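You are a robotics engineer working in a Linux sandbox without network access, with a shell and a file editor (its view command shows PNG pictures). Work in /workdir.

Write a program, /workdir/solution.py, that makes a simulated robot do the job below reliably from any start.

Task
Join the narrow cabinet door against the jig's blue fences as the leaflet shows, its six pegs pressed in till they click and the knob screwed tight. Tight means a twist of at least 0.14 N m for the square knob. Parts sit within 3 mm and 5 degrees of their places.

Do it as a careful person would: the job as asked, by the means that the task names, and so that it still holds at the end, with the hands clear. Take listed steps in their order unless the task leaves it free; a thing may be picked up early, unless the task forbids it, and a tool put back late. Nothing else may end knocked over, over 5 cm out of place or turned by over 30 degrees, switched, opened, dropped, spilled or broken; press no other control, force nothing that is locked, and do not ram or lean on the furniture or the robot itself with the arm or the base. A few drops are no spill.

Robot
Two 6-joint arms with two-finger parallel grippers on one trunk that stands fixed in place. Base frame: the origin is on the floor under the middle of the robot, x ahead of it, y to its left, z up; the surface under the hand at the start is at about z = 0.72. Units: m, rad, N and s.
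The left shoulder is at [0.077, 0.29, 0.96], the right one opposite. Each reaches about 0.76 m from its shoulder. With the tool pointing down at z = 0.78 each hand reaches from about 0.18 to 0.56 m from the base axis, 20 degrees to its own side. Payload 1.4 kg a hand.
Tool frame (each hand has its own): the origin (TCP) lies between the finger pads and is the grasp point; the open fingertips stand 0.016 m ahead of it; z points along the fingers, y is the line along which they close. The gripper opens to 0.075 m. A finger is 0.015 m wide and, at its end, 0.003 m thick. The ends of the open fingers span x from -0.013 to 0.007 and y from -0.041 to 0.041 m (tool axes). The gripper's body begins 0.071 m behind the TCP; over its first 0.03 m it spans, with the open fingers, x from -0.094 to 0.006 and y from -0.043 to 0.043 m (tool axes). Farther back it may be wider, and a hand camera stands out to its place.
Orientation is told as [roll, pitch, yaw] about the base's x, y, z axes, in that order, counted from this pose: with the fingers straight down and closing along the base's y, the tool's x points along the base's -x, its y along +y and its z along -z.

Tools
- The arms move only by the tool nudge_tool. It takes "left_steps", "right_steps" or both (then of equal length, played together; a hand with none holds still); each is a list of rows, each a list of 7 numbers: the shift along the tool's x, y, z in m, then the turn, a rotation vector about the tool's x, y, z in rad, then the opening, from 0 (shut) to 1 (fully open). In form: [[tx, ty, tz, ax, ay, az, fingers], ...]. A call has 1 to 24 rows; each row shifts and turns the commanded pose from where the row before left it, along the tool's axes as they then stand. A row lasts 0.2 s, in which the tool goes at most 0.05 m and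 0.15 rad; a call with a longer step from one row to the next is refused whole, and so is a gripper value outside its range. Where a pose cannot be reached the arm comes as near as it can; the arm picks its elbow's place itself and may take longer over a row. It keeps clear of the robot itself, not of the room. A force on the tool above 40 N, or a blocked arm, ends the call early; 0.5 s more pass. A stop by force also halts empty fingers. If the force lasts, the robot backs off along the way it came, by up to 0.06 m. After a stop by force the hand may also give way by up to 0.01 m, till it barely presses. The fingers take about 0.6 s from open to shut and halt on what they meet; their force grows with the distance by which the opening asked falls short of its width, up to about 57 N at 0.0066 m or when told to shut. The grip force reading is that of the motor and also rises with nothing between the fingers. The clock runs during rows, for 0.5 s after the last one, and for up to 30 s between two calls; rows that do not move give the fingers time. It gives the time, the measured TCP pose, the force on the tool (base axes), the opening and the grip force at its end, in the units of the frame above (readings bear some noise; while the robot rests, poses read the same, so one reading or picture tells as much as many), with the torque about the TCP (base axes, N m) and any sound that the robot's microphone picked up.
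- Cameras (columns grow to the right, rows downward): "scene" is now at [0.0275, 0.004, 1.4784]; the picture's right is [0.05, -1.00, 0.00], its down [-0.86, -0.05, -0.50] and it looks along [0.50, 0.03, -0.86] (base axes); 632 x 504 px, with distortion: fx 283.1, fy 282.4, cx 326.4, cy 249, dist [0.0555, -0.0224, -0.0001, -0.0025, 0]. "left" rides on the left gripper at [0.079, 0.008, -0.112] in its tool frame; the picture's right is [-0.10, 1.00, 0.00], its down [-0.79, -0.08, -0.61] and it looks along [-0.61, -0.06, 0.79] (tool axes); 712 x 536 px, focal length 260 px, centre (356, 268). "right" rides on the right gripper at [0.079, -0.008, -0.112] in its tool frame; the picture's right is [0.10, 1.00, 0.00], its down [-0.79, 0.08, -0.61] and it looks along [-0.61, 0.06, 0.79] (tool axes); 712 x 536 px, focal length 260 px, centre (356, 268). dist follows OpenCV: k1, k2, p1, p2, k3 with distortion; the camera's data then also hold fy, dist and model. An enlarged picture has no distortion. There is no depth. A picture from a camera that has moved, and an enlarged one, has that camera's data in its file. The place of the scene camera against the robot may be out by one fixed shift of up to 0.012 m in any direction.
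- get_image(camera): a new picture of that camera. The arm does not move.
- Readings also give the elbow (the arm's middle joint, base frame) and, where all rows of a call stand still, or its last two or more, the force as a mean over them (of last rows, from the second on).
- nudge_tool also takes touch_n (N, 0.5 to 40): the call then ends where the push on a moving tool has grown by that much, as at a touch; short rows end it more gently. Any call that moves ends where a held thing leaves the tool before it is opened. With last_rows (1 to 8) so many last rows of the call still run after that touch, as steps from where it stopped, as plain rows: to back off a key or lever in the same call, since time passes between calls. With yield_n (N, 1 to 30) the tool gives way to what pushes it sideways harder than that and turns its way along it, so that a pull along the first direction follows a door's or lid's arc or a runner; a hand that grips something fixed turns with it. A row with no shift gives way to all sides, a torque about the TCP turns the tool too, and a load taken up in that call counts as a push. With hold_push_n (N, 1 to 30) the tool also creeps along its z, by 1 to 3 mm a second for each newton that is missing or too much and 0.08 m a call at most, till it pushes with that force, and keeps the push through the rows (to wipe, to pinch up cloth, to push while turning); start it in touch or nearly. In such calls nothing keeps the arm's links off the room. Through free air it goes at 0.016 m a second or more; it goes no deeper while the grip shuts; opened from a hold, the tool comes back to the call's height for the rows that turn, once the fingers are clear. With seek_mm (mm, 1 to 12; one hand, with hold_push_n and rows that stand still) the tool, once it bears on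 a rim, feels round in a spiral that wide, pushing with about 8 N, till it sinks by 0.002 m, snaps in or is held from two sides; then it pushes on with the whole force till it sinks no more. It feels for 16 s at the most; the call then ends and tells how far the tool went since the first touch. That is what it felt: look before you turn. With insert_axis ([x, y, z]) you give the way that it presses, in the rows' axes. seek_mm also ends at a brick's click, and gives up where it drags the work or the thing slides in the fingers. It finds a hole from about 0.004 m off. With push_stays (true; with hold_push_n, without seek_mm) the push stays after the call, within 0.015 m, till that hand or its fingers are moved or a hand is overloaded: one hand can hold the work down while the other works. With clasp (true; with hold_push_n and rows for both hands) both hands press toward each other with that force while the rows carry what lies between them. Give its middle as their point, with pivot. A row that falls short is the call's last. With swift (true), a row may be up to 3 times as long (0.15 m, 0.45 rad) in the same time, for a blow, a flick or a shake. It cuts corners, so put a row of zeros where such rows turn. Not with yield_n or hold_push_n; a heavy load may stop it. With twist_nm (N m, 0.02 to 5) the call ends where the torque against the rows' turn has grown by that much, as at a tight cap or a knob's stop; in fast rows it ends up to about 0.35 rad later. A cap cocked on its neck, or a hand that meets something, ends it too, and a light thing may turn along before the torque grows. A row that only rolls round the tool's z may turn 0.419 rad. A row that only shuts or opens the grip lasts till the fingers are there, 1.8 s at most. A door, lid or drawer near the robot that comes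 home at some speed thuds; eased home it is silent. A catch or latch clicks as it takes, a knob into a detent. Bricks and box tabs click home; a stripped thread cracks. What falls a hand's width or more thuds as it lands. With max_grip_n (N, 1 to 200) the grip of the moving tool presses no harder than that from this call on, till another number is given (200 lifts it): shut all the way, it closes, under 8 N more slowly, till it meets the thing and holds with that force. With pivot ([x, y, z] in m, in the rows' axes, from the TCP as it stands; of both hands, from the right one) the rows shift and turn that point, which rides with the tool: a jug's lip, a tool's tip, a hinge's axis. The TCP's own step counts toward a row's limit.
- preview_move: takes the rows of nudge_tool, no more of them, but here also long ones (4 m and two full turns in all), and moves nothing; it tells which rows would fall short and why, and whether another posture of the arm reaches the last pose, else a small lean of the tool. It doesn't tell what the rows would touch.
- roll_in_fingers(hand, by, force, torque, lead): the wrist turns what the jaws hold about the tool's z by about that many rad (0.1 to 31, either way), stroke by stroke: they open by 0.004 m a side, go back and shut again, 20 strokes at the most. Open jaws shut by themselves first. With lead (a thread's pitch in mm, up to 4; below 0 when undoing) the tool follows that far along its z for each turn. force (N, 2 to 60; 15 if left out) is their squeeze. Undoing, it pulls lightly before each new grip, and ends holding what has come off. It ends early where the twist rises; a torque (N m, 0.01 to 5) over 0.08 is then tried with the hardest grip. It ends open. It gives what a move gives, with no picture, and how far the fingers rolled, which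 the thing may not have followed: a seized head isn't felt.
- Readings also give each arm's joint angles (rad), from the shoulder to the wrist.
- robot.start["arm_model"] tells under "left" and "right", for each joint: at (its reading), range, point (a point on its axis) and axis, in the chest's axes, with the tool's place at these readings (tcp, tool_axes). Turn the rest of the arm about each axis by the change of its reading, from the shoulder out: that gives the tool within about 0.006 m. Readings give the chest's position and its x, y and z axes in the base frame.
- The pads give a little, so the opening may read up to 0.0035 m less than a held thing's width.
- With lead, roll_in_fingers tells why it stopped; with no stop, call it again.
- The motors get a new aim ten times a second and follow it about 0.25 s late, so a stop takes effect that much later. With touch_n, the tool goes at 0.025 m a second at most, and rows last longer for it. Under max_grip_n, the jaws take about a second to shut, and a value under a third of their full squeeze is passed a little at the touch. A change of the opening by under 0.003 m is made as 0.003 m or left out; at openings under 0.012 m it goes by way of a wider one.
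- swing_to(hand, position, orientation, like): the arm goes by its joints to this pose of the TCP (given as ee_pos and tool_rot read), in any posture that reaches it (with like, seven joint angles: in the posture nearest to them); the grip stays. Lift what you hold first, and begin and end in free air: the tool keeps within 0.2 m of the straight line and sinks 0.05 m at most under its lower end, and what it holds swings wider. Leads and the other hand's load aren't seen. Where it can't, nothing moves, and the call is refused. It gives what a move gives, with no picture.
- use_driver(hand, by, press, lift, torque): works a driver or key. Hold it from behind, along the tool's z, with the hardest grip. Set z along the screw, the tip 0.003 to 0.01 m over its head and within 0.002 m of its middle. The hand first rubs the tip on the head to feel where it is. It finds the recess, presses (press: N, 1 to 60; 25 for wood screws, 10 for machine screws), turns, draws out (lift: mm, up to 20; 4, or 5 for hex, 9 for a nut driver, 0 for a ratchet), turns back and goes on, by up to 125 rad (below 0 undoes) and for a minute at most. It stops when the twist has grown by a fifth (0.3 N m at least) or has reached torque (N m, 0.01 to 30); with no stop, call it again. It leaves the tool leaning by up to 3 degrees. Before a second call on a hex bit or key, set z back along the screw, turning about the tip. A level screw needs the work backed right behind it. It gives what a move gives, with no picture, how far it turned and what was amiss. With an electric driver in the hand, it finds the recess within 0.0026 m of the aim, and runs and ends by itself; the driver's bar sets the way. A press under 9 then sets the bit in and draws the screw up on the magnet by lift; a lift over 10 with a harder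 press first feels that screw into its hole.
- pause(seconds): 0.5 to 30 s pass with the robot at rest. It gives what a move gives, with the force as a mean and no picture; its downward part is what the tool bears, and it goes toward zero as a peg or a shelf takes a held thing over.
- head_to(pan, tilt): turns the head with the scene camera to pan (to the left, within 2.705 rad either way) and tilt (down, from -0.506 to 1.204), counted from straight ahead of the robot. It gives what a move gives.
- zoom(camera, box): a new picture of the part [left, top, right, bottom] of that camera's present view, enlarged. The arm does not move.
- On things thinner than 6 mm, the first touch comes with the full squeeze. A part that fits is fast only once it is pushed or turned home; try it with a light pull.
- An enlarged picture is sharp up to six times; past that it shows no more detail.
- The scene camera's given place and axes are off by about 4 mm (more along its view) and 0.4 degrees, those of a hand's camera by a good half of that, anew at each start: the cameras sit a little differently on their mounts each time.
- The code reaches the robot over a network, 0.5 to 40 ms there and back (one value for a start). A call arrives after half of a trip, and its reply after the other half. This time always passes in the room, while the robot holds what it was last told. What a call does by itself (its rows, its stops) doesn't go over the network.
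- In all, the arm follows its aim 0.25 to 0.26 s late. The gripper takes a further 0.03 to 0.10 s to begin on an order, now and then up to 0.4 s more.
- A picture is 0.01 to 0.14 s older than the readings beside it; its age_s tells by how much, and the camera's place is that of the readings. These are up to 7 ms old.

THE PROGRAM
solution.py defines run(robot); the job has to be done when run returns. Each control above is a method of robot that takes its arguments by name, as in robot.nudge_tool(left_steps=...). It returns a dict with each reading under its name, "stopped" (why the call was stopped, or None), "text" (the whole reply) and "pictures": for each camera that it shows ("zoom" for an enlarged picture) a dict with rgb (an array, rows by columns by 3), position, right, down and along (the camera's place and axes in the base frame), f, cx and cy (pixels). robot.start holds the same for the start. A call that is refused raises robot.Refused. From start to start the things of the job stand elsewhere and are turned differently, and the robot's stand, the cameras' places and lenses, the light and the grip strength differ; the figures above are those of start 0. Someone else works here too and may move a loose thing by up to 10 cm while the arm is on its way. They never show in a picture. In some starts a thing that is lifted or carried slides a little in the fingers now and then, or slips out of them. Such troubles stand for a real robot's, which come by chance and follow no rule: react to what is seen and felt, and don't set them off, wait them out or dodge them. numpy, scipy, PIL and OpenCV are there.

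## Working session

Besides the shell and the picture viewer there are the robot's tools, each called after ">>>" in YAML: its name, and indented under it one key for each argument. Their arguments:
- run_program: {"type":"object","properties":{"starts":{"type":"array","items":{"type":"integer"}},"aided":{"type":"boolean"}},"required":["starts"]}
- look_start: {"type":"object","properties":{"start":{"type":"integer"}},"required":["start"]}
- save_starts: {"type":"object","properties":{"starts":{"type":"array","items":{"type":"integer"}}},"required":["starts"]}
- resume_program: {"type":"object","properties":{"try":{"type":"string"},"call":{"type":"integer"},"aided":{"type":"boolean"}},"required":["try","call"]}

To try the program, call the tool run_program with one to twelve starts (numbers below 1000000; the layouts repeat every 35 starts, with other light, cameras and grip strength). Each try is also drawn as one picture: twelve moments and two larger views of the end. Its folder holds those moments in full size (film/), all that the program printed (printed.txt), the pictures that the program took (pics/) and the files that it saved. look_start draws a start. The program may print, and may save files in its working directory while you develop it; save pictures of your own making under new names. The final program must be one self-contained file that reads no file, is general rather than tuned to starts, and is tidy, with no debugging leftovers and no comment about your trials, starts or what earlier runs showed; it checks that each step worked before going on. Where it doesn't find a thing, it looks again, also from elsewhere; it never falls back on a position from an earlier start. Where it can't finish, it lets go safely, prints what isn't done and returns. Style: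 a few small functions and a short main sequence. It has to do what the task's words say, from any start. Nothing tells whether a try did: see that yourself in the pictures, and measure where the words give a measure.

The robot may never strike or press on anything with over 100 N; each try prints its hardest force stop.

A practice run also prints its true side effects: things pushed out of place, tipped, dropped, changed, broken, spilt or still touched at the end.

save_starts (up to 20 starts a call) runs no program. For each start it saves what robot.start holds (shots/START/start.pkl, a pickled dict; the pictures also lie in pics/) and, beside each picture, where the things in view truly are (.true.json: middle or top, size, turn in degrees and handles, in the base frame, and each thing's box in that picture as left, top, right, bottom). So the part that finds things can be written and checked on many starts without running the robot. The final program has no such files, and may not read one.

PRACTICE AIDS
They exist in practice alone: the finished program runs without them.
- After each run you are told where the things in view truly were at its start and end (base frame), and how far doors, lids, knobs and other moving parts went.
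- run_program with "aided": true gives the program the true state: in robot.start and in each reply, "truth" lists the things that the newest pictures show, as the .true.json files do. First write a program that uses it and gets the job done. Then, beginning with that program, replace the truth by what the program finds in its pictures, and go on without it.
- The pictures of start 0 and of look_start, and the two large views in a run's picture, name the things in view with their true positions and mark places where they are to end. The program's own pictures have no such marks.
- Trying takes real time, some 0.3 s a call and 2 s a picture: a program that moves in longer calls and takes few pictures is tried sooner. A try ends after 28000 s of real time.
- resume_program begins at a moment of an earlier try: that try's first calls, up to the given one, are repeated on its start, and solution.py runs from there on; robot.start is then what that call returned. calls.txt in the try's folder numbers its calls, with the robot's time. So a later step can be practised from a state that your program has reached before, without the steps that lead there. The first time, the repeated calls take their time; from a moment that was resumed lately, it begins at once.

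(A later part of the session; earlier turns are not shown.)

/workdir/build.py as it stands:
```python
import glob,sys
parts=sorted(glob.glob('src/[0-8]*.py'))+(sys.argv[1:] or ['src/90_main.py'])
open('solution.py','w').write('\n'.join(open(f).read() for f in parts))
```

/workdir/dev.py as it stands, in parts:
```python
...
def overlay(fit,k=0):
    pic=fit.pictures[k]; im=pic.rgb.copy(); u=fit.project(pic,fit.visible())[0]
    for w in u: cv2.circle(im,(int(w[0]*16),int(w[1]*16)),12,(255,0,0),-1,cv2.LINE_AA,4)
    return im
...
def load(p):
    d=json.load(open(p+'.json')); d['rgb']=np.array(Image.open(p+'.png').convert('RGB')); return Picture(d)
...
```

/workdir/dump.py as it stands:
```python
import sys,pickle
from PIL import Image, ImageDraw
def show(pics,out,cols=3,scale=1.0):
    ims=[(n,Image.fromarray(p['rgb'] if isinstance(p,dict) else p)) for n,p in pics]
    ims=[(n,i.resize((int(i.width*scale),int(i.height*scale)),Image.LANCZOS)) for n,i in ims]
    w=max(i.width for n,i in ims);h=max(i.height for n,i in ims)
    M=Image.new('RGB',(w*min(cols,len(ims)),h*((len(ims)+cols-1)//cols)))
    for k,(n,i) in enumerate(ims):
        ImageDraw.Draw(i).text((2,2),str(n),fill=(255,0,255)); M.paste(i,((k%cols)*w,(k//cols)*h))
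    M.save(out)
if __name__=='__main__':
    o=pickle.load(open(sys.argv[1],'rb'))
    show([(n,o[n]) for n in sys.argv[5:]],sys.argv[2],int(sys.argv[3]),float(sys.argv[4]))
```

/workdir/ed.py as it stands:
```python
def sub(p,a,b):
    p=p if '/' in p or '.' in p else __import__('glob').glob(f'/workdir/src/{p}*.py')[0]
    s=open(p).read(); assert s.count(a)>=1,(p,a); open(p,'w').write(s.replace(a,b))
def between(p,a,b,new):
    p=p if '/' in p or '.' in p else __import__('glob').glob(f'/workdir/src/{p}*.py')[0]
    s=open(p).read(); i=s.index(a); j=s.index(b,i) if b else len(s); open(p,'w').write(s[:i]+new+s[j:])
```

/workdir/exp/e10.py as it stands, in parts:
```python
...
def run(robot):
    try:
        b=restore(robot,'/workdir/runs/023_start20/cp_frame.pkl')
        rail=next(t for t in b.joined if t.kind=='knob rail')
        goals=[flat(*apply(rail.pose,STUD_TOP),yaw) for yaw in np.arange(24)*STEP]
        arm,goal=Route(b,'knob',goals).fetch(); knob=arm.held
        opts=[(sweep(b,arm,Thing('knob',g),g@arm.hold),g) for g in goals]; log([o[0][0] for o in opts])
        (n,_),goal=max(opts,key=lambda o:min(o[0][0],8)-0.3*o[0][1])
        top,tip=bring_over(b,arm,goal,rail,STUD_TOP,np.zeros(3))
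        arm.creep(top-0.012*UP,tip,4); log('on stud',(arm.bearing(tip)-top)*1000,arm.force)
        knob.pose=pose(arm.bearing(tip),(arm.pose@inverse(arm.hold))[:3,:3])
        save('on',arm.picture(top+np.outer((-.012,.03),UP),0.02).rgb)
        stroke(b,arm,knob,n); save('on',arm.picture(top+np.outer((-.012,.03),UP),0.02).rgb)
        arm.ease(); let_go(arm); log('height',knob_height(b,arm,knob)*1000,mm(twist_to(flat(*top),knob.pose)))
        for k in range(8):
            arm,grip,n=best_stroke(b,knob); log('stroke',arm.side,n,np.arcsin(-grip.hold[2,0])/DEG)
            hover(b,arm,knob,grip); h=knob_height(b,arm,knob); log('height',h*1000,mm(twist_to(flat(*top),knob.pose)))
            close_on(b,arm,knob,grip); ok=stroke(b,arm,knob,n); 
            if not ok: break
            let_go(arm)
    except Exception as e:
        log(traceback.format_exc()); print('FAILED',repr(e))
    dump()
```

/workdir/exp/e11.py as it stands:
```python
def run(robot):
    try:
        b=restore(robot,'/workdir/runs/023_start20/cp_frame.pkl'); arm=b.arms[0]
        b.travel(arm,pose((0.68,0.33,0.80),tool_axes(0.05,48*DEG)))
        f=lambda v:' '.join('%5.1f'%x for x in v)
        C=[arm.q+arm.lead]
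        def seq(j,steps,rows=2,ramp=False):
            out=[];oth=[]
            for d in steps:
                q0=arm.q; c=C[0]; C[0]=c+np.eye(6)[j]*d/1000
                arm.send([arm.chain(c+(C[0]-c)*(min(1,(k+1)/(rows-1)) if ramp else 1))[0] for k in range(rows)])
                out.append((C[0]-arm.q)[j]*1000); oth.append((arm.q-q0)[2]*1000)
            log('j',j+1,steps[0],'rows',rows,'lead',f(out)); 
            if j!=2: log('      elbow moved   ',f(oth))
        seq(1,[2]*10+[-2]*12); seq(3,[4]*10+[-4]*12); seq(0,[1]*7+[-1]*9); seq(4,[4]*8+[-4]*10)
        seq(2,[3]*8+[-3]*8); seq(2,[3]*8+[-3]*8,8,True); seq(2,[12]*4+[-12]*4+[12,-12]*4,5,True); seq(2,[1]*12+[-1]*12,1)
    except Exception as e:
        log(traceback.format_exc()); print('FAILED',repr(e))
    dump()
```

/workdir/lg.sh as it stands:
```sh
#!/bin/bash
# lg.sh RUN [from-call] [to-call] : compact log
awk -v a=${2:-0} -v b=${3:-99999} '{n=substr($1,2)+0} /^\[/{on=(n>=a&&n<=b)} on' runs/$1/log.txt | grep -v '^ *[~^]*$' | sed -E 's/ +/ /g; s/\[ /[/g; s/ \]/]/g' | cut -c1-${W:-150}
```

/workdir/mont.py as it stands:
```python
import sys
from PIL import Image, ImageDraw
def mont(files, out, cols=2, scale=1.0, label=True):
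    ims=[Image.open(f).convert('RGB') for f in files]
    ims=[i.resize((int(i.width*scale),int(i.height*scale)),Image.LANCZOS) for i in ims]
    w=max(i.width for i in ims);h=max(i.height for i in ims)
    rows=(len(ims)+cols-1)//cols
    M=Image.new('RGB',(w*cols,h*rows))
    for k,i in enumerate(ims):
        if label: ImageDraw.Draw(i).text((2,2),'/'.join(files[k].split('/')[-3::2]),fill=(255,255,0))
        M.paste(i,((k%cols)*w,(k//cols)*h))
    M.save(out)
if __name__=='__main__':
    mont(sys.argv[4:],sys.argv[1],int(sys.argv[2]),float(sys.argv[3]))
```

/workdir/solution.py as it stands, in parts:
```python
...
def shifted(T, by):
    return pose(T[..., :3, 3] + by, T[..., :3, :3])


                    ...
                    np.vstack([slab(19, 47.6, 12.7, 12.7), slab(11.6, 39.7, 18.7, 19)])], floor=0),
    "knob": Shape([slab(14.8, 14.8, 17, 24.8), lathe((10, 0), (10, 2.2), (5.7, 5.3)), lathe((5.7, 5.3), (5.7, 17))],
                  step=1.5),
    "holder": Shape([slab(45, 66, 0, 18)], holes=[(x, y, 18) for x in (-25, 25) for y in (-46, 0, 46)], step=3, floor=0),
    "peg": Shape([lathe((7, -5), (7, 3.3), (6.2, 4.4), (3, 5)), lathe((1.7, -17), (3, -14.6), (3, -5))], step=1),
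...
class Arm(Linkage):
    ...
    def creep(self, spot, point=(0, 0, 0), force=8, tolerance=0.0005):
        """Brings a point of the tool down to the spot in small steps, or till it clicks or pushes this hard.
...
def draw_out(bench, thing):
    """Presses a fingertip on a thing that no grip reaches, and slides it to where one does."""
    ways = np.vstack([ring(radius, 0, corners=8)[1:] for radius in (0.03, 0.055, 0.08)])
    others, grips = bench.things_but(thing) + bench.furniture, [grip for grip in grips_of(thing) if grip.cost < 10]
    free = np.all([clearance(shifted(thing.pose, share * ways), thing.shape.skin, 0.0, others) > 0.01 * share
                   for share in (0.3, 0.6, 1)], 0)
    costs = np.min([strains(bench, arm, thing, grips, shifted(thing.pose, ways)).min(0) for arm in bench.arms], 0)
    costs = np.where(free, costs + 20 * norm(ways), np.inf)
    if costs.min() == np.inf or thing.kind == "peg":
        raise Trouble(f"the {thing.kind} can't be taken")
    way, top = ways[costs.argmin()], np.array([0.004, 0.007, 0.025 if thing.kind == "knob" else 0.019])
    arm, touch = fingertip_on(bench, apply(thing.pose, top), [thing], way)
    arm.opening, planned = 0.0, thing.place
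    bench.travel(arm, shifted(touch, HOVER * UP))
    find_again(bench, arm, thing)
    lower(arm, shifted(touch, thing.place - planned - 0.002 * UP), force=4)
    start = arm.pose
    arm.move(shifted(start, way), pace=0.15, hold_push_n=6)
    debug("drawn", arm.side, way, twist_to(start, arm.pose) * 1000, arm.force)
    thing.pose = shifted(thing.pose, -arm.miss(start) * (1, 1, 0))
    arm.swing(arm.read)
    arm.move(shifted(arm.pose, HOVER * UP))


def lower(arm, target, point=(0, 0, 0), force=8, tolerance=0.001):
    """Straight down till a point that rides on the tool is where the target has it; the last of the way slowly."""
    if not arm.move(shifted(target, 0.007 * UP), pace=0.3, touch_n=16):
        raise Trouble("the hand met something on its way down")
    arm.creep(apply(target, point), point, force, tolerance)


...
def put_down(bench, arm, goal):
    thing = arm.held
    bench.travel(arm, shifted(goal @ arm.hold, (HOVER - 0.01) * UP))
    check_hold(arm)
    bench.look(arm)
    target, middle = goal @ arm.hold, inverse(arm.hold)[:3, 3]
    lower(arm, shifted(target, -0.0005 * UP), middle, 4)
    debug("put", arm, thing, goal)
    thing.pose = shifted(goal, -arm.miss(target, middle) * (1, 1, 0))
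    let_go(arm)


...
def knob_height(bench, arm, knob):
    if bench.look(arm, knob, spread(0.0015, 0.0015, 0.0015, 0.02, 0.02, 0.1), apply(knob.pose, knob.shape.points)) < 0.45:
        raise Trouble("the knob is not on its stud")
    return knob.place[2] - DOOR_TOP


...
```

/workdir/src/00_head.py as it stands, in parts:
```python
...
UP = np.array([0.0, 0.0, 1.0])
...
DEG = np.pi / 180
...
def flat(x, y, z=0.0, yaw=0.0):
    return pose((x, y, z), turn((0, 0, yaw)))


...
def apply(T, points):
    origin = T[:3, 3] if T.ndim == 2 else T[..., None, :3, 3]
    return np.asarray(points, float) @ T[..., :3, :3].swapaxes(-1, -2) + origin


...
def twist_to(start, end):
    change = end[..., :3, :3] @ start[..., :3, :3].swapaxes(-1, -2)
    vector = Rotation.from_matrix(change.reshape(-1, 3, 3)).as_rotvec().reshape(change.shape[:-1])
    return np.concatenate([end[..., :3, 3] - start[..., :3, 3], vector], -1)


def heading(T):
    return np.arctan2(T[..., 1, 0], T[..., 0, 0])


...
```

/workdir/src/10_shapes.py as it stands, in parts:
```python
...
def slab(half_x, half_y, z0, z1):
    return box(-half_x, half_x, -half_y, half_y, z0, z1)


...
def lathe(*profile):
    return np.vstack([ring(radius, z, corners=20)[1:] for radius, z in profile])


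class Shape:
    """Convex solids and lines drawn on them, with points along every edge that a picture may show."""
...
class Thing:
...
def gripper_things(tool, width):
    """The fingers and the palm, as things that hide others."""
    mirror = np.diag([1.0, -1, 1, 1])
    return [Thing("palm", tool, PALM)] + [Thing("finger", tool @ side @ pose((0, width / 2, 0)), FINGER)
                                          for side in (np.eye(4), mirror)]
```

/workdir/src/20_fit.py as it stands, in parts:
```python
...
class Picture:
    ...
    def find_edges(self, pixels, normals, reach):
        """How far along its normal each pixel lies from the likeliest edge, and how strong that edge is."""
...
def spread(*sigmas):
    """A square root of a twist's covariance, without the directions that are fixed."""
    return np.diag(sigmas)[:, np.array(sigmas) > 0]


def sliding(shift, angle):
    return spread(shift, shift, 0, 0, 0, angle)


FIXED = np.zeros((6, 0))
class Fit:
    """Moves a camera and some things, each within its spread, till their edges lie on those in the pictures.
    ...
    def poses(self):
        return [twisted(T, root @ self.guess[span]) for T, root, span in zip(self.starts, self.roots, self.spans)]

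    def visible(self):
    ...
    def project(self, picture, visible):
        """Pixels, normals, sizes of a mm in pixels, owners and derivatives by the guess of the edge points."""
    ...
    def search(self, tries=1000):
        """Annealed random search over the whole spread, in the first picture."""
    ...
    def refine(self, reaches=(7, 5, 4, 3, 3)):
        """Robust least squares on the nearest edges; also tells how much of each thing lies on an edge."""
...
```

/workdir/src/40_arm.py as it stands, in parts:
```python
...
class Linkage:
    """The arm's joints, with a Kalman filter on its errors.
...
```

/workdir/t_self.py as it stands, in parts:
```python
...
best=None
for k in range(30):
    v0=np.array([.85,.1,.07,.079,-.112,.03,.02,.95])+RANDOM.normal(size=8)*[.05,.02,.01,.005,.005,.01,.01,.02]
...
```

>>> resume_program:
  try: "023_start20"
  call: 445

```text
start 20: the program ran to its end; ended at 712 s after 90 calls; force stops 0; side effects: none; picture: runs/033_start20/film.png
truly, at the start (base frame, m): door stile middle [0.412, 0.113, 0.729], turned -91.0 degrees; door stile middle [0.339, 0.1, 0.729], turned 94.0 degrees; door rail middle [0.525, 0.454, 0.729], turned -93.0 degrees; door rail middle [0.659, 0.377, 0.729], turned 144.0 degrees; knob rail middle [0.407, 0.398, 0.735], turned -125.0 degrees; raised panel middle [0.566, -0.322, 0.729], turned 42.0 degrees; raised panel middle [0.428, -0.269, 0.729], turned -43.0 degrees; walnut peg middle [0.452, -0.114, 0.727], turned -171.0 degrees; walnut peg middle [0.513, -0.181, 0.727], turned 109.0 degrees; walnut peg middle [0.55, -0.226, 0.737], turned -90.0 degrees; walnut peg middle [0.655, -0.116, 0.727], turned -154.0 degrees; walnut peg middle [0.6, -0.18, 0.737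], turned -90.0 degrees; walnut peg middle [0.692, -0.203, 0.727], turned 99.0 degrees; square knob middle [0.646, 0.479, 0.732], turned -8.0 degrees; peg holder middle [0.575, -0.18, 0.729], turned -90.0 degrees
truly, at the end (base frame, m): door stile middle [0.604, 0.11, 0.741], turned -90.0 degrees; door stile middle [0.515, 0.11, 0.741], turned 90.0 degrees; door rail middle [0.56, 0.11, 0.741], turned -90.0 degrees; door rail middle [0.56, 0.255, 0.741], turned 90.0 degrees; knob rail middle [0.56, -0.035, 0.747], turned -90.0 degrees; raised panel middle [0.561, 0.038, 0.741], turned 90.0 degrees; raised panel middle [0.56, 0.183, 0.741], turned -90.0 degrees; walnut peg middle [0.452, -0.114, 0.727], turned -171.0 degrees; walnut peg middle [0.513, -0.181, 0.727], turned 109.0 degrees; walnut peg middle [0.55, -0.226, 0.737], turned -90.0 degrees; walnut peg middle [0.655, -0.116, 0.727], turned -154.0 degrees; walnut peg middle [0.6, -0.18, 0.737], turned -90.0 degrees; walnut peg middle [0.692, -0.203, 0.727], turned 99.0 degrees; square knob middle [0.56, -0.035, 0.768], turned 151.0 degrees; peg holder middle [0.575, -0.18, 0.729], turned -90.0 degrees; leaflet middle [0.825, 0.054, 0.853], turned -83.0 degrees
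truly, parts that move: right hall chest top drawer slides from 0 (shut) to 250 (open) mm: 0 at the start, 0 to 0 on the way, 0 at the end
FAILED Trouble('the knob is not on its stud')
```

```bash
cd /workdir; W=200 ./lg.sh 033_start20 | sed 's/flex \[[^]]*\]//' | head -190
```

```text
[445] plan knob left 28.583 18.307
[447] o1 look left 0.60 arm [-0.1 -0.1 0.9 0. -0. 0.] knob 0.60 [0.5 0.7 -1.5]
[449] press [1.2 0.9 -5.4]  [-3.4 -0.4 0.9] 
[450] press [0.7 0.7 -3.1]  [0.5 -0.5 1.3] 
[451] press [1.5 0.7 1.1]  [1. -0.4 0.3] 
[452] press [0.4 0.2 1.]  [-2.9 -0.1 0.9] 
[452] grasp left knob [0.65 0.48 0.72] tilt 50 miss [-0.4 -0.2 -1. -0.1 0.3 -0.2] [-2.9 -0.1 0.9]
[455] o2 hold knob 0.86 w29.5 [-2.9 0. 0.8 -0.2 0.1 0.5]
[458] o3 hold knob 0.90 w29.5 [-0.4 0.2 0.6 0.1 -0.2 -0.]
[459] o4 look left 0.71 arm [-0.6 0.5 0.6 0. -0. 0.]
[460] press [1.9 -0.9 -5.2]  [-0.5 1.4 0.9] 
[461] press [1.5 -0.9 -1.9]  [-0.6 1.2 0.4] 
[462] press [0.4 0. -1.]  [-1. 1.5 0.8] 
[463] press [-0.5 1.4 -1.2]  [0.1 1.4 0.7] 
[464] press [-0.5 1.3 -1.2]  [-0.2 0.1 0.8] 
[465] press [-0.5 1.4 -1.3]  [-0.8 -0.2 1.2] 
[466] press [-0.8 1.1 -1.2]  [-0.5 0.3 0.9] 
[467] press [-1.5 1.6 -1.2]  [0. 1.1 0.8] 
[468] press [-1.5 1.6 -1.2]  [-1.2 1.1 0.2] 
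[469] press [-1.3 1.6 -0.9]  [-2.4 0.5 0.1] 
[470] press [-1.5 1.9 -1.3]  [-1.1 0.8 1.6] 
[471] press [-1.5 1.9 -1.3]  [0.2 -0.3 1.4] 
[472] press [-1.4 1.8 -1.2]  [0.8 -0.2 0.5] 
[473] press [-1.4 1.8 -1.2]  [0.4 -1.2 0.7] 
[474] press [-1.5 1.8 -1.3]  [0.6 -1.7 0.2] 
[475] press [-1.5 1.8 -1.2]  [1.3 -1.2 0.5] 
[476] press [-1.5 1.9 -1.2]  [0.6 -0.2 -0.5] 
[477] press [-1.3 1.8 -1.2]  [0.5 -0.4 0.] 
[478] press [-1. 1.6 -1.1]  [1.6 -1.7 0.5] 
[479] press [-0.8 1.2 -0.9]  [1.3 -0.6 0.4] 
[480] press [-0.8 1.1 -0.8]  [1.4 -0.9 -0.5] 
[480] put left knob [0.41 -0.1 0.72] miss [0.8 -1.1 0.3 -0.4 -0.3 -0.] [1.4 -0.9 -0.5]
[482] plan knob right 0.194 0.108
[486] o5 look right 0.79 arm [0.6 -0.7 0.3 -0.1 0.2 -0.1] knob 0.83 [0.5 0.9 -0.]
[488] press [3.1 1.5 -4.7]  [-0.5 -0.8 0.6] 
[489] press [3.6 1.8 -2.9]  [-0.7 -1.1 0.7] 
[490] press [2.5 1.2 -3.3]  [-0.8 0.1 0.1] 
[491] press [2.6 1.4 -2.7]  [-1.5 -0.7 1.] 
[492] press [1.5 0.8 -2.2]  [-1.3 -1.3 0.5] 
[493] press [1.8 1.1 0.6]  [-0.9 -0.7 -0.1] 
[494] press [0.9 0.4 0.9]  [-0.4 -0.5 -0.5] 
[495] press [0.8 0.4 0.9]  [-1. -0.1 0.6] 
[496] press [-0.5 -0.1 0.6]  [-1.3 -1.4 0.8] 
[496] grasp right knob [0.41 -0.1 0.72] tilt 30 miss [0.5 0.1 -0.6 -0.3 0.6 0.1] [-1.3 -1.4 0.8]
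[499] o6 hold knob 0.87 w29.2 [-1. -0.1 0.4 -0.4 -0.9 0.2]
[499] [-1, -1, -1, -1, -1, -1, -1, -1, -1, -1, 0, 1, 2, 3, 4, 5, 6, 7, -1, -1, -1, -1, -1, -1]
[501] o7 look right 0.89 arm [1. 0.3 0.2 0.2 -0.2 -0.1] knob rail 0.79 [-0. -0.6 -0.]
[502] o8 hold knob 0.96 w29.2 [-0.1 0.1 0.2 -0.1 0.5 0.1]
[503] press [1.4 1.2 -3.8]  [2.4 0.8 -0.8] 
[504] press [0.6 0.2 -3.7]  [2.5 1.5 -1.] 
[505] press [-0.1 0.1 -3.2]  [-3. -0.8 -1.2] 
[506] press [-2.4 -0.4 -3.1]  [0.9 0.7 -0.2] 
[507] press [1.1 0.8 0.3]  [-2.3 -0.8 -0.4] 
[508] press [1.3 0.6 0.3]  [0.2 0.3 -0.5] 
[509] press [1.3 0.6 0.4]  [1.4 0.6 -0.5] 
[510] press [1.1 0.6 0.9]  [-2.7 -0.5 -0.4] 
[511] press [1.1 0.6 0.9]  [-3.7 -1.4 0.] 
[512] press [1. 0.5 0.9]  [-2.7 -1.8 -0.5] 
[513] press [0.1 -0. 1.2]  [-3.1 -1.7 -0.8] 
[515] o9 look right 0.89 arm [-0.2 -0.5 0.1 -0. 0.1 0.] knob rail 0.87 [-0.1 0.2 -0.]
[515] press [0.2 0.6 -15.8]  [-3.1 -1.7 -0.8] 
[516] press [0.1 0.5 -15.8]  [-2.8 -1.3 -0.9] 
[517] press [-1.1 -0.3 -13.3]  [-3. -1.7 -0.2] 
[518] press [-1.2 -0.3 -13.4]  [-1.2 -1. 0.2] 
[519] press [-1.2 -0.3 -13.4]  [-1.4 -1.1 0.1] 
[520] press [0.3 0.1 -11.5]  [-1.2 -0.6 -0.6] 
[521] press [0.2 0.1 -11.7]  [-1.7 -0.9 0.1] 
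[522] press [-0.1 -0.2 -11.6]  [-1.9 -1.3 0.3] 
[523] press [-0.2 -1.4 -10.7]  [-3.9 -2.2 0.3] 
[524] press [-0.8 -1.2 -10.9]  [-3.6 -1.5 1.8] 
[525] press [-0.8 -2.1 -11.]  [-2.8 -1.1 3.9] 
[526] press [-0.6 -2.6 -10.6]  [-3.4 -1.7 4.4] 
[526] on stud [0.62 2.58 -1.4] [-3.4 -1.7 4.4]
[528] turn 60 off [-0.6 -0.1 -1.6 -0.4 0.4 -0.1] [0.1 0.2 0.1] [0.02, 0.0, -0.04] w 0.029 None
[529] turn 105 off [0.8 -0.1 -1. -0.1 0.3 -0.1] [-1.2 -1.9 -0.7] [0.04, 0.02, 0.02] w 0.029 None
[535] o12 look right 0.78 arm [-0. -0.5 0.6 0.1 0.2 -0.1] knob 0.39 [-1. -1. 0.3]
[535] Traceback (most recent call last):
 File "solution.py", line 1781, in run
 arm.ease(); let_go(arm); log('height',knob_height(b,arm,knob)*1000,mm(twist_to(flat(*top),knob.pose)))
 File "solution.py", line 1660, in knob_height
 raise Trouble("the knob is not on its stud")
<run_path>.Trouble: the knob is not on its stud
```

```bash
cd /workdir; python mont.py /tmp/m.png 2 1 runs/033_start20/o009_look.jpg runs/033_start20/o012_look.jpg runs/033_start20/o010_on.jpg runs/033_start20/o011_on.jpg; python - <<'EOF'
import cv2,numpy as np
r='runs/033_start20/'
a=[cv2.imread(r+n) for n in('o009_look.jpg','o012_look.jpg')]; b=np.hstack([cv2.imread(r+n) for n in('o010_on.jpg','o011_on.jpg')])
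cv2.imwrite('/tmp/m.png',np.vstack([np.hstack([x[:,712:] for x in a]),b]))
EOF
```

```text
(no output)
```

View /tmp/m.png

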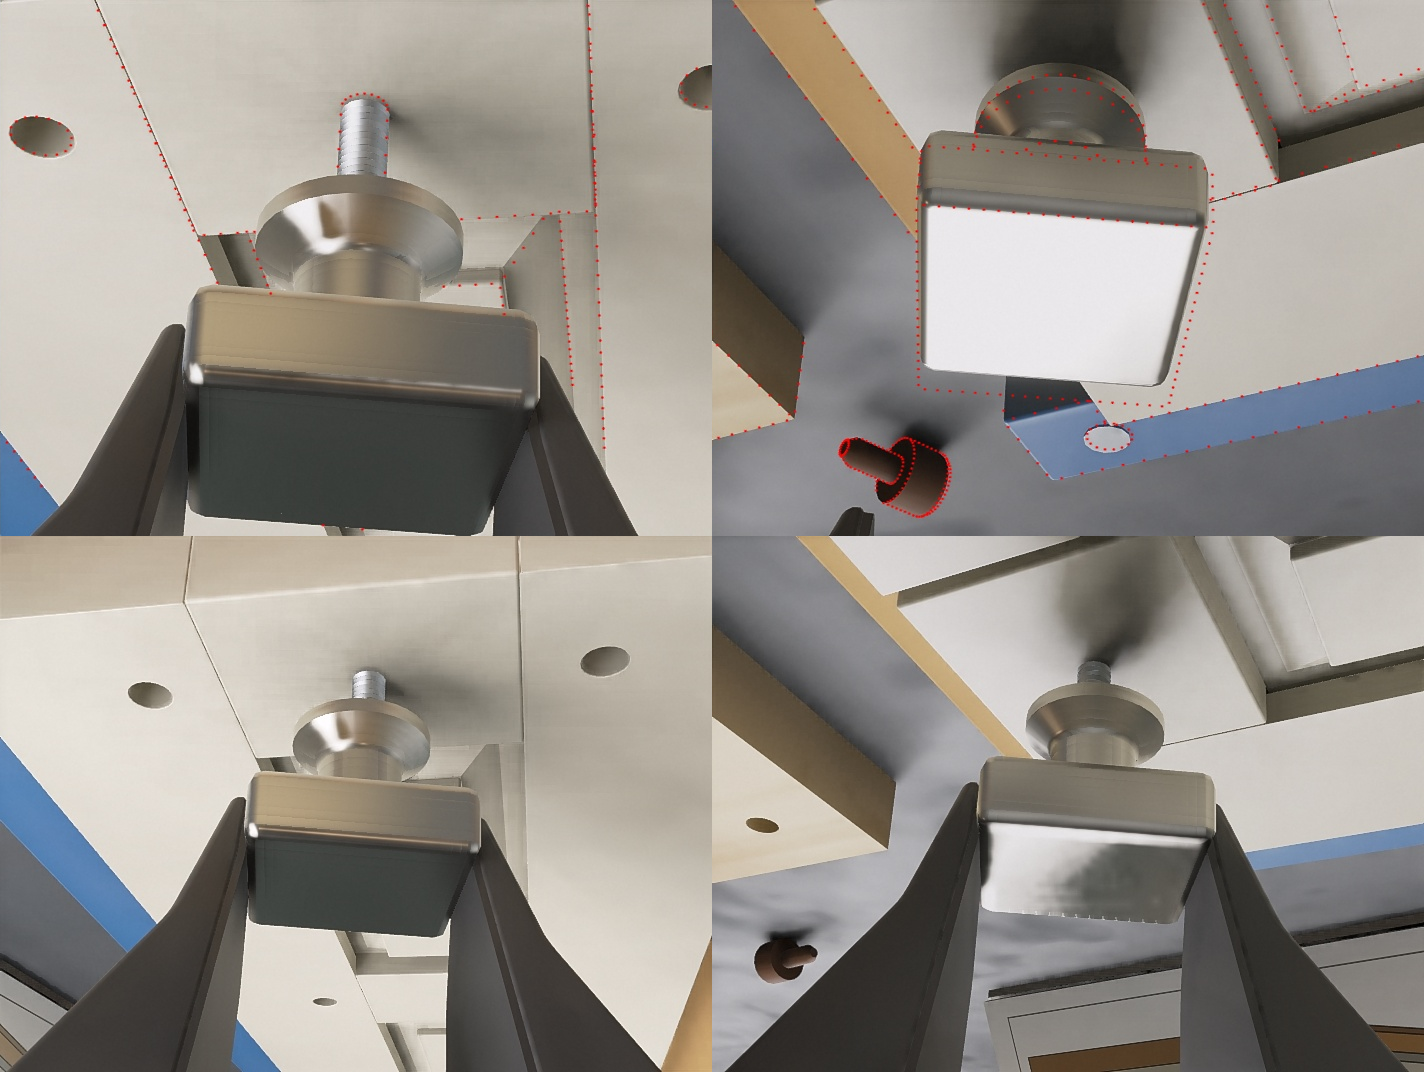

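```bash
cd /workdir; cat dev.py; ls runs/033_start20/pics | tail -22; tail -12 runs/033_start20/calls.txt | cut -c1-150
```

```text
import glob,pickle,sys,time,os
import numpy as np
np.set_printoptions(precision=2,suppress=True,linewidth=200)
for f in sorted(glob.glob('/workdir/src/[0-8]*.py')): exec(compile(open(f).read(),f,'exec'))
from dump import show
def overlay(fit,k=0):
    pic=fit.pictures[k]; im=pic.rgb.copy(); u=fit.project(pic,fit.visible())[0]
    for w in u: cv2.circle(im,(int(w[0]*16),int(w[1]*16)),12,(255,0,0),-1,cv2.LINE_AA,4)
    return im
KIND={'door stile':('stile',90),'door rail':('rail',90),'knob rail':('knob rail',90),'raised panel':('panel',90),'square knob':('knob',0),'peg holder':('holder',90)}
def from_truth(truth):
    out=[]
    for t in truth:
        if t['name'] in KIND:
            k,a=KIND[t['name']]; out.append(Thing(k,flat(*t['centre'][:2],round(t['foot_top_z'][0],3),(t['yaw']+a)*DEG)))
    return out
def read_pose(r,h): return pose(r[h+'_ee_pos'],Rotation.from_euler('xyz',r[h+'_tool_rot']).as_matrix()@FINGERS_DOWN)
def draw(pic,cam,things,im=None,col=(255,0,0)):
    im=pic.rgb.copy() if im is None else im
    for t in things:
        f=Fit([pic],cam,np.eye(4),FIXED,[(t,FIXED)]); u=f.project(pic,f.visible())[0]
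        for w in u: cv2.circle(im,(int(w[0]*16),int(w[1]*16)),10,col,-1,cv2.LINE_AA,4)
        c=pic.pixels(cam,t.place); cv2.putText(im,f'{t.kind} {t.match:.2f}',(int(c[0]),int(c[1])),0,0.45,(255,255,0),1)
    return im
def debug(*a): pass
import json
from PIL import Image
def load(p):
    d=json.load(open(p+'.json')); d['rgb']=np.array(Image.open(p+'.png').convert('RGB')); return Picture(d)
def load_raw(p):
    d=json.load(open(p+'.json')); d['rgb']=np.array(Image.open(p+'.png').convert('RGB')); return d
def surveys(run):
    """all head mosaics of a run"""
    fs=sorted(glob.glob(f'/workdir/runs/{run}/pics/*.png'),key=lambda f:int(os.path.basename(f).split('_')[0])); out=[]
    for i,f in enumerate(fs):
        if f.endswith('scene.png') and len(fs)>i+6 and all(g.endswith('zoom.png') for g in fs[i+1:i+7]): out.append(mosaic([load_raw(g[:-4]) for g in fs[i+1:i+7]]))
    return out
508_left.json
508_left.png
536_right.json
536_right.png
550_zoom.json
550_zoom.png
552_right.json
552_right.png
553_zoom.json
553_zoom.png
565_right.json
565_right.png
566_zoom.json
566_zoom.png
578_zoom.json
578_zoom.png
582_zoom.json
582_zoom.png
586_right.json
586_right.png
587_zoom.json
587_zoom.png
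524 696.7 s nudge_tool
525 697.6 s nudge_tool
526 698.6 s nudge_tool
527 698.6 s zoom
528 703.7 s nudge_tool
529 707.7 s nudge_tool
530 707.7 s zoom
531 708.8 s nudge_tool
532 710.8 s nudge_tool
533 712.3 s nudge_tool
534 712.3 s get_image
535 712.3 s zoom
```

```bash
cd /workdir; cat > t_knob.py <<'EOF'
exec(open('dev.py').read())
from scipy.optimize import minimize
cp=pickle.load(open('runs/023_start20/cp_frame.pkl','rb')); R=pickle.load(open('runs/033_start20/rec.pkl','rb'))
things=[Thing('jig',cp['jig'])]+[Thing(*t) for t in cp['joined']]; rail=[t for t in things if t.kind=='knob rail'][0]
stud=apply(rail.pose,(0,0,0.019)); print(stud)
L=Linkage(cp['start'],'right'); L.errors=cp['arms'][1]['errors']; mount=cp['arms'][1]['mount']
def cam(call,names):
    r=[r for r in R if r['call']<=call][-1]; pics=[load('runs/033_start20/pics/'+n) for n in names]
    f=Fit(pics,r['pose'],mount,spread(.002,.002,.002,.01,.01,.01),[(t,FIXED if t.kind=='jig' else sliding(0.0003,0.002)) for t in things],gripper_things(r['pose'],r['reply']['right_width'])+[Thing('knob',flat(*stud+0.008*UP,heading(r['pose'])))]).search().refine()
    P=f.poses(); print(call,f.overall,twist_to(r['pose'],P[0])*1000); return P[0],pics[-1],r['reply']['right_width'],apply(P[1+things.index(rail)],(0,0,0.019))
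V=[cam(534,['586_right','587_zoom']),cam(527,['578_zoom']),cam(530,['582_zoom'])]
def shape(p):
    h,z0,z1,c,rb,hb,rn,zc=p
    head=np.vstack([slab(h,h-c,z0+c,z1-c),slab(h-c,h,z0+c,z1-c),slab(h-c,h-c,z0,z1)]) if c>0.05 else slab(h,h,z0,z1)
    return Shape([head,lathe((rb,0),(rb,hb),(rn,zc)),lathe((rn,zc),(rn,z0))],step=1.5)
def run(p,free=0.0003,show=False):
    S=shape(p); cost=0; ims=[]
    for k,(T,pic,w,st) in enumerate(V):
        kn=Thing('knob',K0[k].copy(),S)
        f=Fit([pic],T,mount,FIXED,[(kn,spread(free,free,.003,.02,.02,.05))],gripper_things(T,w))
        if show=='search': f.search()
        f.refine((7,5,4,4)); K=f.poses()[1]
        px,n,*_=f.project(pic,f.visible()); off,s=pic.find_edges(px,n,5)
        cost+=np.mean(np.where(s>0.015,np.minimum(np.abs(off),3),3))
        if show: K0[k]=K; print(' ',round(f.matches[0],2),(K[:3,3]-st)*1000,twist_to(np.eye(4),K)[3:]/DEG); ims.append(overlay(f))
    if show: cv2.imwrite('/tmp/m.png',np.hstack(ims)[...,::-1])
    return cost
K0=[flat(*st+z*UP,heading(T)) for (T,_,_,st),z in zip(V,(0.005,0.0105,0.009))]
p0=[14.8,17,24.8,0,10,2.2,5.7,5.3]; print(run(p0,0.002,'search'))
p0=np.array([15,16.5,25,1.0,10,2.2,5.7,5.3]); print(run(p0,0.002,'search'))
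r=minimize(run,p0,method='Powell',options=dict(maxfev=350,xtol=0.05,direc=np.eye(8)*0.4)); print(r.x,r.fun); run(r.x,0.002,True)
EOF
time python t_knob.py
```

```text
[ 0.56 -0.03  0.75]
534 0.8631578947368421 [ 0.87 -1.15  0.8   0.92  5.03 -1.64]
527 0.892933618843683 [ 0.72 -1.33  0.78  4.04 -3.16 -2.38]
530 0.9150943396226415 [-0.61 -1.8   0.85 -1.7   5.38 -9.8 ]
  0.92 [ 1.68 -0.44  3.37] [ -1.45   0.67 150.95]
  0.89 [ 0.71  0.41 10.47] [  -0.13    0.8  -104.62]
  0.92 [0.49 0.24 9.14] [ -1.62  -0.13 150.78]
2.902002799568348
  0.93 [ 1.13 -0.23  3.95] [ -0.4    0.15 151.07]
  0.8 [ 0.78  0.9  10.32] [   1.08    1.59 -105.42]
  0.77 [-0.47  0.69  9.83] [  0.37  -0.7  150.32]
3.994380101339367
[14.9  15.57 25.07  1.17 10.16  2.07  5.72  5.32] 2.6828696845869593
  0.95 [ 0.8  -0.02  4.58] [ -0.1   -0.06 151.03]
  0.88 [ 0.75  0.57 10.59] [   0.1     0.9  -104.39]
  0.88 [-0.05  0.49  9.66] [  0.22  -0.39 150.76]
real	0m11.270s
user	0m12.138s
sys	0m0.128s
```

View /tmp/m.png

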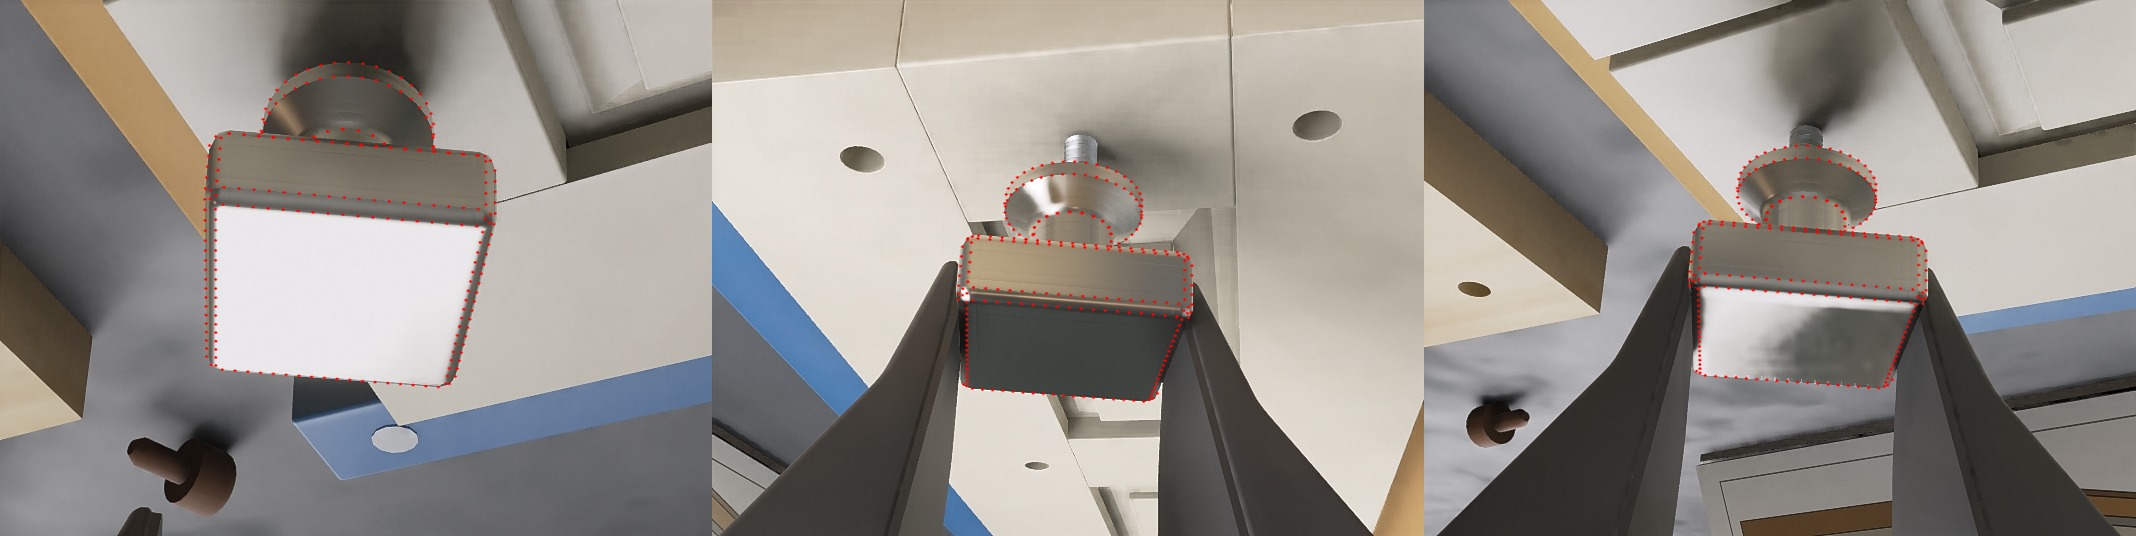

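```bash
cd /workdir; python - <<'EOF'
exec(open('ed.py').read())
between('10','    "knob": Shape(','    "holder"','''    "knob": Shape([np.vstack([slab(14.9, 13.7, 16.8, 23.9), slab(13.7, 14.9, 16.8, 23.9), slab(13.7, 13.7, 15.6, 25.1)]),
                   lathe((10.1, 0), (10.1, 2.1), (5.7, 5.3)), lathe((5.7, 5.3), (5.7, 15.6))], step=1.5),
''')
sub('60','lower(arm, shifted(target, -0.0005 * UP), middle, 4)','lower(arm, target, middle, 3, beyond=0.005)')
sub('60','def lower(arm, target, point=(0, 0, 0), force=8, tolerance=0.001):','def lower(arm, target, point=(0, 0, 0), force=8, tolerance=0.001, beyond=0.0):')
sub('60','arm.creep(apply(target, point), point, force, tolerance)','arm.creep(apply(target, point) - beyond * UP, point, force, tolerance)')
sub('60','lower(arm, shifted(touch, thing.place - planned - 0.002 * UP), force=4)','lower(arm, shifted(touch, thing.place - planned), force=4, beyond=0.005)')
sub('85','spread(0.0015, 0.0015, 0.0015, 0.02, 0.02, 0.1)','spread(0.0015, 0.0015, 0.003, 0.02, 0.02, 0.1)')
sub('exp/e10.py',"for k in range(8):","for k in range(30):")
EOF
python build.py exp/util.py exp/e10.py; python -c "import ast;ast.parse(open('solution.py').read())"
```

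```text
(no output)
```

>>> resume_program:
  try: "023_start20"
  call: 445

```text
start 20: the program ran to its end; ended at 701 s after 79 calls; force stops 0; side effects: none; picture: runs/034_start20/film.png
truly, at the start (base frame, m): door stile middle [0.412, 0.113, 0.729], turned -91.0 degrees; door stile middle [0.339, 0.1, 0.729], turned 94.0 degrees; door rail middle [0.525, 0.454, 0.729], turned -93.0 degrees; door rail middle [0.659, 0.377, 0.729], turned 144.0 degrees; knob rail middle [0.407, 0.398, 0.735], turned -125.0 degrees; raised panel middle [0.566, -0.322, 0.729], turned 42.0 degrees; raised panel middle [0.428, -0.269, 0.729], turned -43.0 degrees; walnut peg middle [0.452, -0.114, 0.727], turned -171.0 degrees; walnut peg middle [0.513, -0.181, 0.727], turned 109.0 degrees; walnut peg middle [0.55, -0.226, 0.737], turned -90.0 degrees; walnut peg middle [0.655, -0.116, 0.727], turned -154.0 degrees; walnut peg middle [0.6, -0.18, 0.737], turned -90.0 degrees; walnut peg middle [0.692, -0.203, 0.727], turned 99.0 degrees; square knob middle [0.646, 0.479, 0.732], turned -8.0 degrees; peg holder middle [0.575, -0.18, 0.729], turned -90.0 degrees
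truly, at the end (base frame, m): door stile middle [0.604, 0.109, 0.741], turned -90.0 degrees; door stile middle [0.514, 0.109, 0.741], turned 89.0 degrees; door rail middle [0.56, 0.109, 0.741], turned -90.0 degrees; door rail middle [0.56, 0.254, 0.741], turned 90.0 degrees; knob rail middle [0.557, -0.036, 0.747], turned -90.0 degrees; raised panel middle [0.56, 0.037, 0.741], turned 90.0 degrees; raised panel middle [0.56, 0.182, 0.741], turned -90.0 degrees; walnut peg middle [0.452, -0.114, 0.727], turned -171.0 degrees; walnut peg middle [0.513, -0.181, 0.727], turned 109.0 degrees; walnut peg middle [0.55, -0.226, 0.737], turned -90.0 degrees; walnut peg middle [0.655, -0.116, 0.727], turned -154.0 degrees; walnut peg middle [0.6, -0.18, 0.737], turned -90.0 degrees; walnut peg middle [0.692, -0.203, 0.727], turned 99.0 degrees; square knob middle [0.557, -0.036, 0.768], turned 150.0 degrees; peg holder middle [0.575, -0.18, 0.729], turned -90.0 degrees; leaflet middle [0.825, 0.054, 0.853], turned -83.0 degrees
truly, parts that move: right hall chest top drawer slides from 0 (shut) to 250 (open) mm: 0 at the start, 0 to 0 on the way, 0 at the end
FAILED Trouble('the knob is not on its stud')
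```

```bash
cd /workdir; W=200 ./lg.sh 034_start20 | grep -v " press \| look " | head -150; grep -c press runs/034_start20/log.txt
```

```text
[445] plan knob left 28.583 18.307
[455] grasp left knob [0.65 0.48 0.72] tilt 50 miss [0.1 -0.1 -0.1 -0.2 0.1 -0.1] [2. 0.5 0.2]
[458] o2 hold knob 0.90 w29.5 [-3.1 0.1 1.2 0.1 0.5 0.]
[461] o3 hold knob 0.88 w29.5 [-0.6 -0.1 1.1 0.1 -0.8 -0.]
[467] put left knob [0.41 -0.1 0.72] miss [1.8 -2.9 -0.2 -0. 0.1 0.] [-0.6 1.6 3.9]
[469] plan knob right 0.194 0.108
[484] grasp right knob [0.41 -0.1 0.72] tilt 30 miss [-1.1 -0.2 -0.7 -0.1 0.7 -0.1] [-0.9 0.2 1.5]
[487] o6 hold knob 0.84 w29.2 [-0.4 -0.1 0.5 -0.5 -0.2 -0.4]
[487] [-1, -1, -1, -1, -1, -1, -1, -1, -1, -1, 0, 1, 2, 3, 4, 5, 6, 7, -1, -1, -1, -1, -1, -1]
[490] o8 hold knob 0.92 w29.2 [-0.1 0.1 0.3 -0.2 -0.2 -0.1]
[515] on stud [-1.33 -0.53 -1.02] [-4.7 -1.6 5.2]
[517] turn 60 off [-0.3 0.3 0.6 0. -0.3 -0.] [-3.2 -1.7 1.8] [0.06, 0.04, -0.01] w 0.029 None
[518] turn 105 off [0.8 0.9 0.6 0.3 -0.6 0.3] [-2.7 -1.8 0.2] [0.02, 0.01, 0.0] w 0.029 None
[524] Traceback (most recent call last):
 File "solution.py", line 1781, in run
 arm.ease(); let_go(arm); log('height',knob_height(b,arm,knob)*1000,mm(twist_to(flat(*top),knob.pose)))
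 File "solution.py", line 1660, in knob_height
 raise Trouble("the knob is not on its stud")
<run_path>.Trouble: the knob is not on its stud
46
```

```bash
cd /workdir; W=200 ./lg.sh 034_start20 487 530| sed 's/flex \[[^]]*\]//' | head -50;  python - <<'EOF'
import cv2,numpy as np
r='runs/034_start20/'
a=[cv2.imread(r+n) for n in('o009_look.jpg','o012_look.jpg')]; b=np.hstack([cv2.imread(r+n) for n in('o010_on.jpg','o011_on.jpg')])
cv2.imwrite('/tmp/m.png',np.vstack([np.hstack([x[:,712:] for x in a]),b]))
EOF
```

```text
[487] o6 hold knob 0.84 w29.2 [-0.4 -0.1 0.5 -0.5 -0.2 -0.4]
[487] [-1, -1, -1, -1, -1, -1, -1, -1, -1, -1, 0, 1, 2, 3, 4, 5, 6, 7, -1, -1, -1, -1, -1, -1]
[489] o7 look right 0.86 arm [0.5 0.4 0.2 0.1 -0.1 -0.] knob rail 0.78 [0.8 -0.6 0.]
[490] o8 hold knob 0.92 w29.2 [-0.1 0.1 0.3 -0.2 -0.2 -0.1]
[491] press [3.2 0.7 -4.]  [-1.3 -1. -0.2] 
[492] press [3.2 0.7 -1.7]  [-2.9 -1.1 0.7] 
[493] press [2.4 0.5 -0.8]  [-2.4 0.1 -0.1] 
[494] press [0.5 0.2 -1.]  [0.6 0.7 -0.1] 
[495] press [0.7 0.3 0.1]  [-3.2 -0.6 -0.2] 
[497] o9 look right 0.90 arm [-0.2 -0.3 -0.1 -0. 0.1 0.] knob rail 0.84 [-0.8 0.1 -0.]
[497] press [0.1 0.6 -16.8]  [-3.2 -0.6 -0.2] 
[498] press [0.1 0.6 -16.6]  [-1.1 -1. 0.2] 
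[499] press [0.8 0.7 -13.]  [0.6 0.6 0.5] 
[500] press [1. 0.8 -11.8]  [0.3 0.1 0.3] 
[501] press [-1.3 -0.5 -14.2]  [-2.2 -1.7 0.1] 
[502] press [-1.3 -0.5 -14.2]  [-3.3 -0.5 -0.7] 
[503] press [-0.1 -0.1 -12.8]  [0.6 0.7 0.1] 
[504] press [-0.6 -0.3 -13.5]  [-2.9 -0.7 -0.6] 
[505] press [-3.1 -1.2 -11.5]  [-2.8 -1.4 -1.1] 
[506] press [-3.1 -1.7 -11.5]  [2.3 0. 3.7] 
[507] press [-1.9 -0.7 -10.3]  [-0.9 0.7 0.] 
[508] press [-2. -0.6 -10.4]  [0.9 0. 0.5] 
[509] press [-2. -0.6 -10.6]  [0.7 1. 0.4] 
[510] press [-1.9 -0.7 -10.6]  [3.3 1.6 1.8] 
[511] press [-1.9 -0.8 -10.7]  [2.2 1.6 2.4] 
[512] press [-1.7 -0.9 -10.6]  [1.9 0.5 2.2] 
[513] press [-0.9 -0.5 -10.]  [-0.6 -0.4 -0.2] 
[514] press [2.4 1.3 -9.7]  [1. 0. 0.1] 
[515] press [1.3 0.5 -11.]  [-4.7 -1.6 5.2] 
[515] on stud [-1.33 -0.53 -1.02] [-4.7 -1.6 5.2]
[517] turn 60 off [-0.3 0.3 0.6 0. -0.3 -0.] [-3.2 -1.7 1.8] [0.06, 0.04, -0.01] w 0.029 None
[518] turn 105 off [0.8 0.9 0.6 0.3 -0.6 0.3] [-2.7 -1.8 0.2] [0.02, 0.01, 0.0] w 0.029 None
[524] o12 look right 0.73 arm [0.8 -1.3 0.3 -0.1 0.2 -0.2] knob 0.37 [1.7 -0.8 0.7]
[524] Traceback (most recent call last):
 File "solution.py", line 1781, in run
 arm.ease(); let_go(arm); log('height',knob_height(b,arm,knob)*1000,mm(twist_to(flat(*top),knob.pose)))
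 File "solution.py", line 1660, in knob_height
 raise Trouble("the knob is not on its stud")
<run_path>.Trouble: the knob is not on its stud
```

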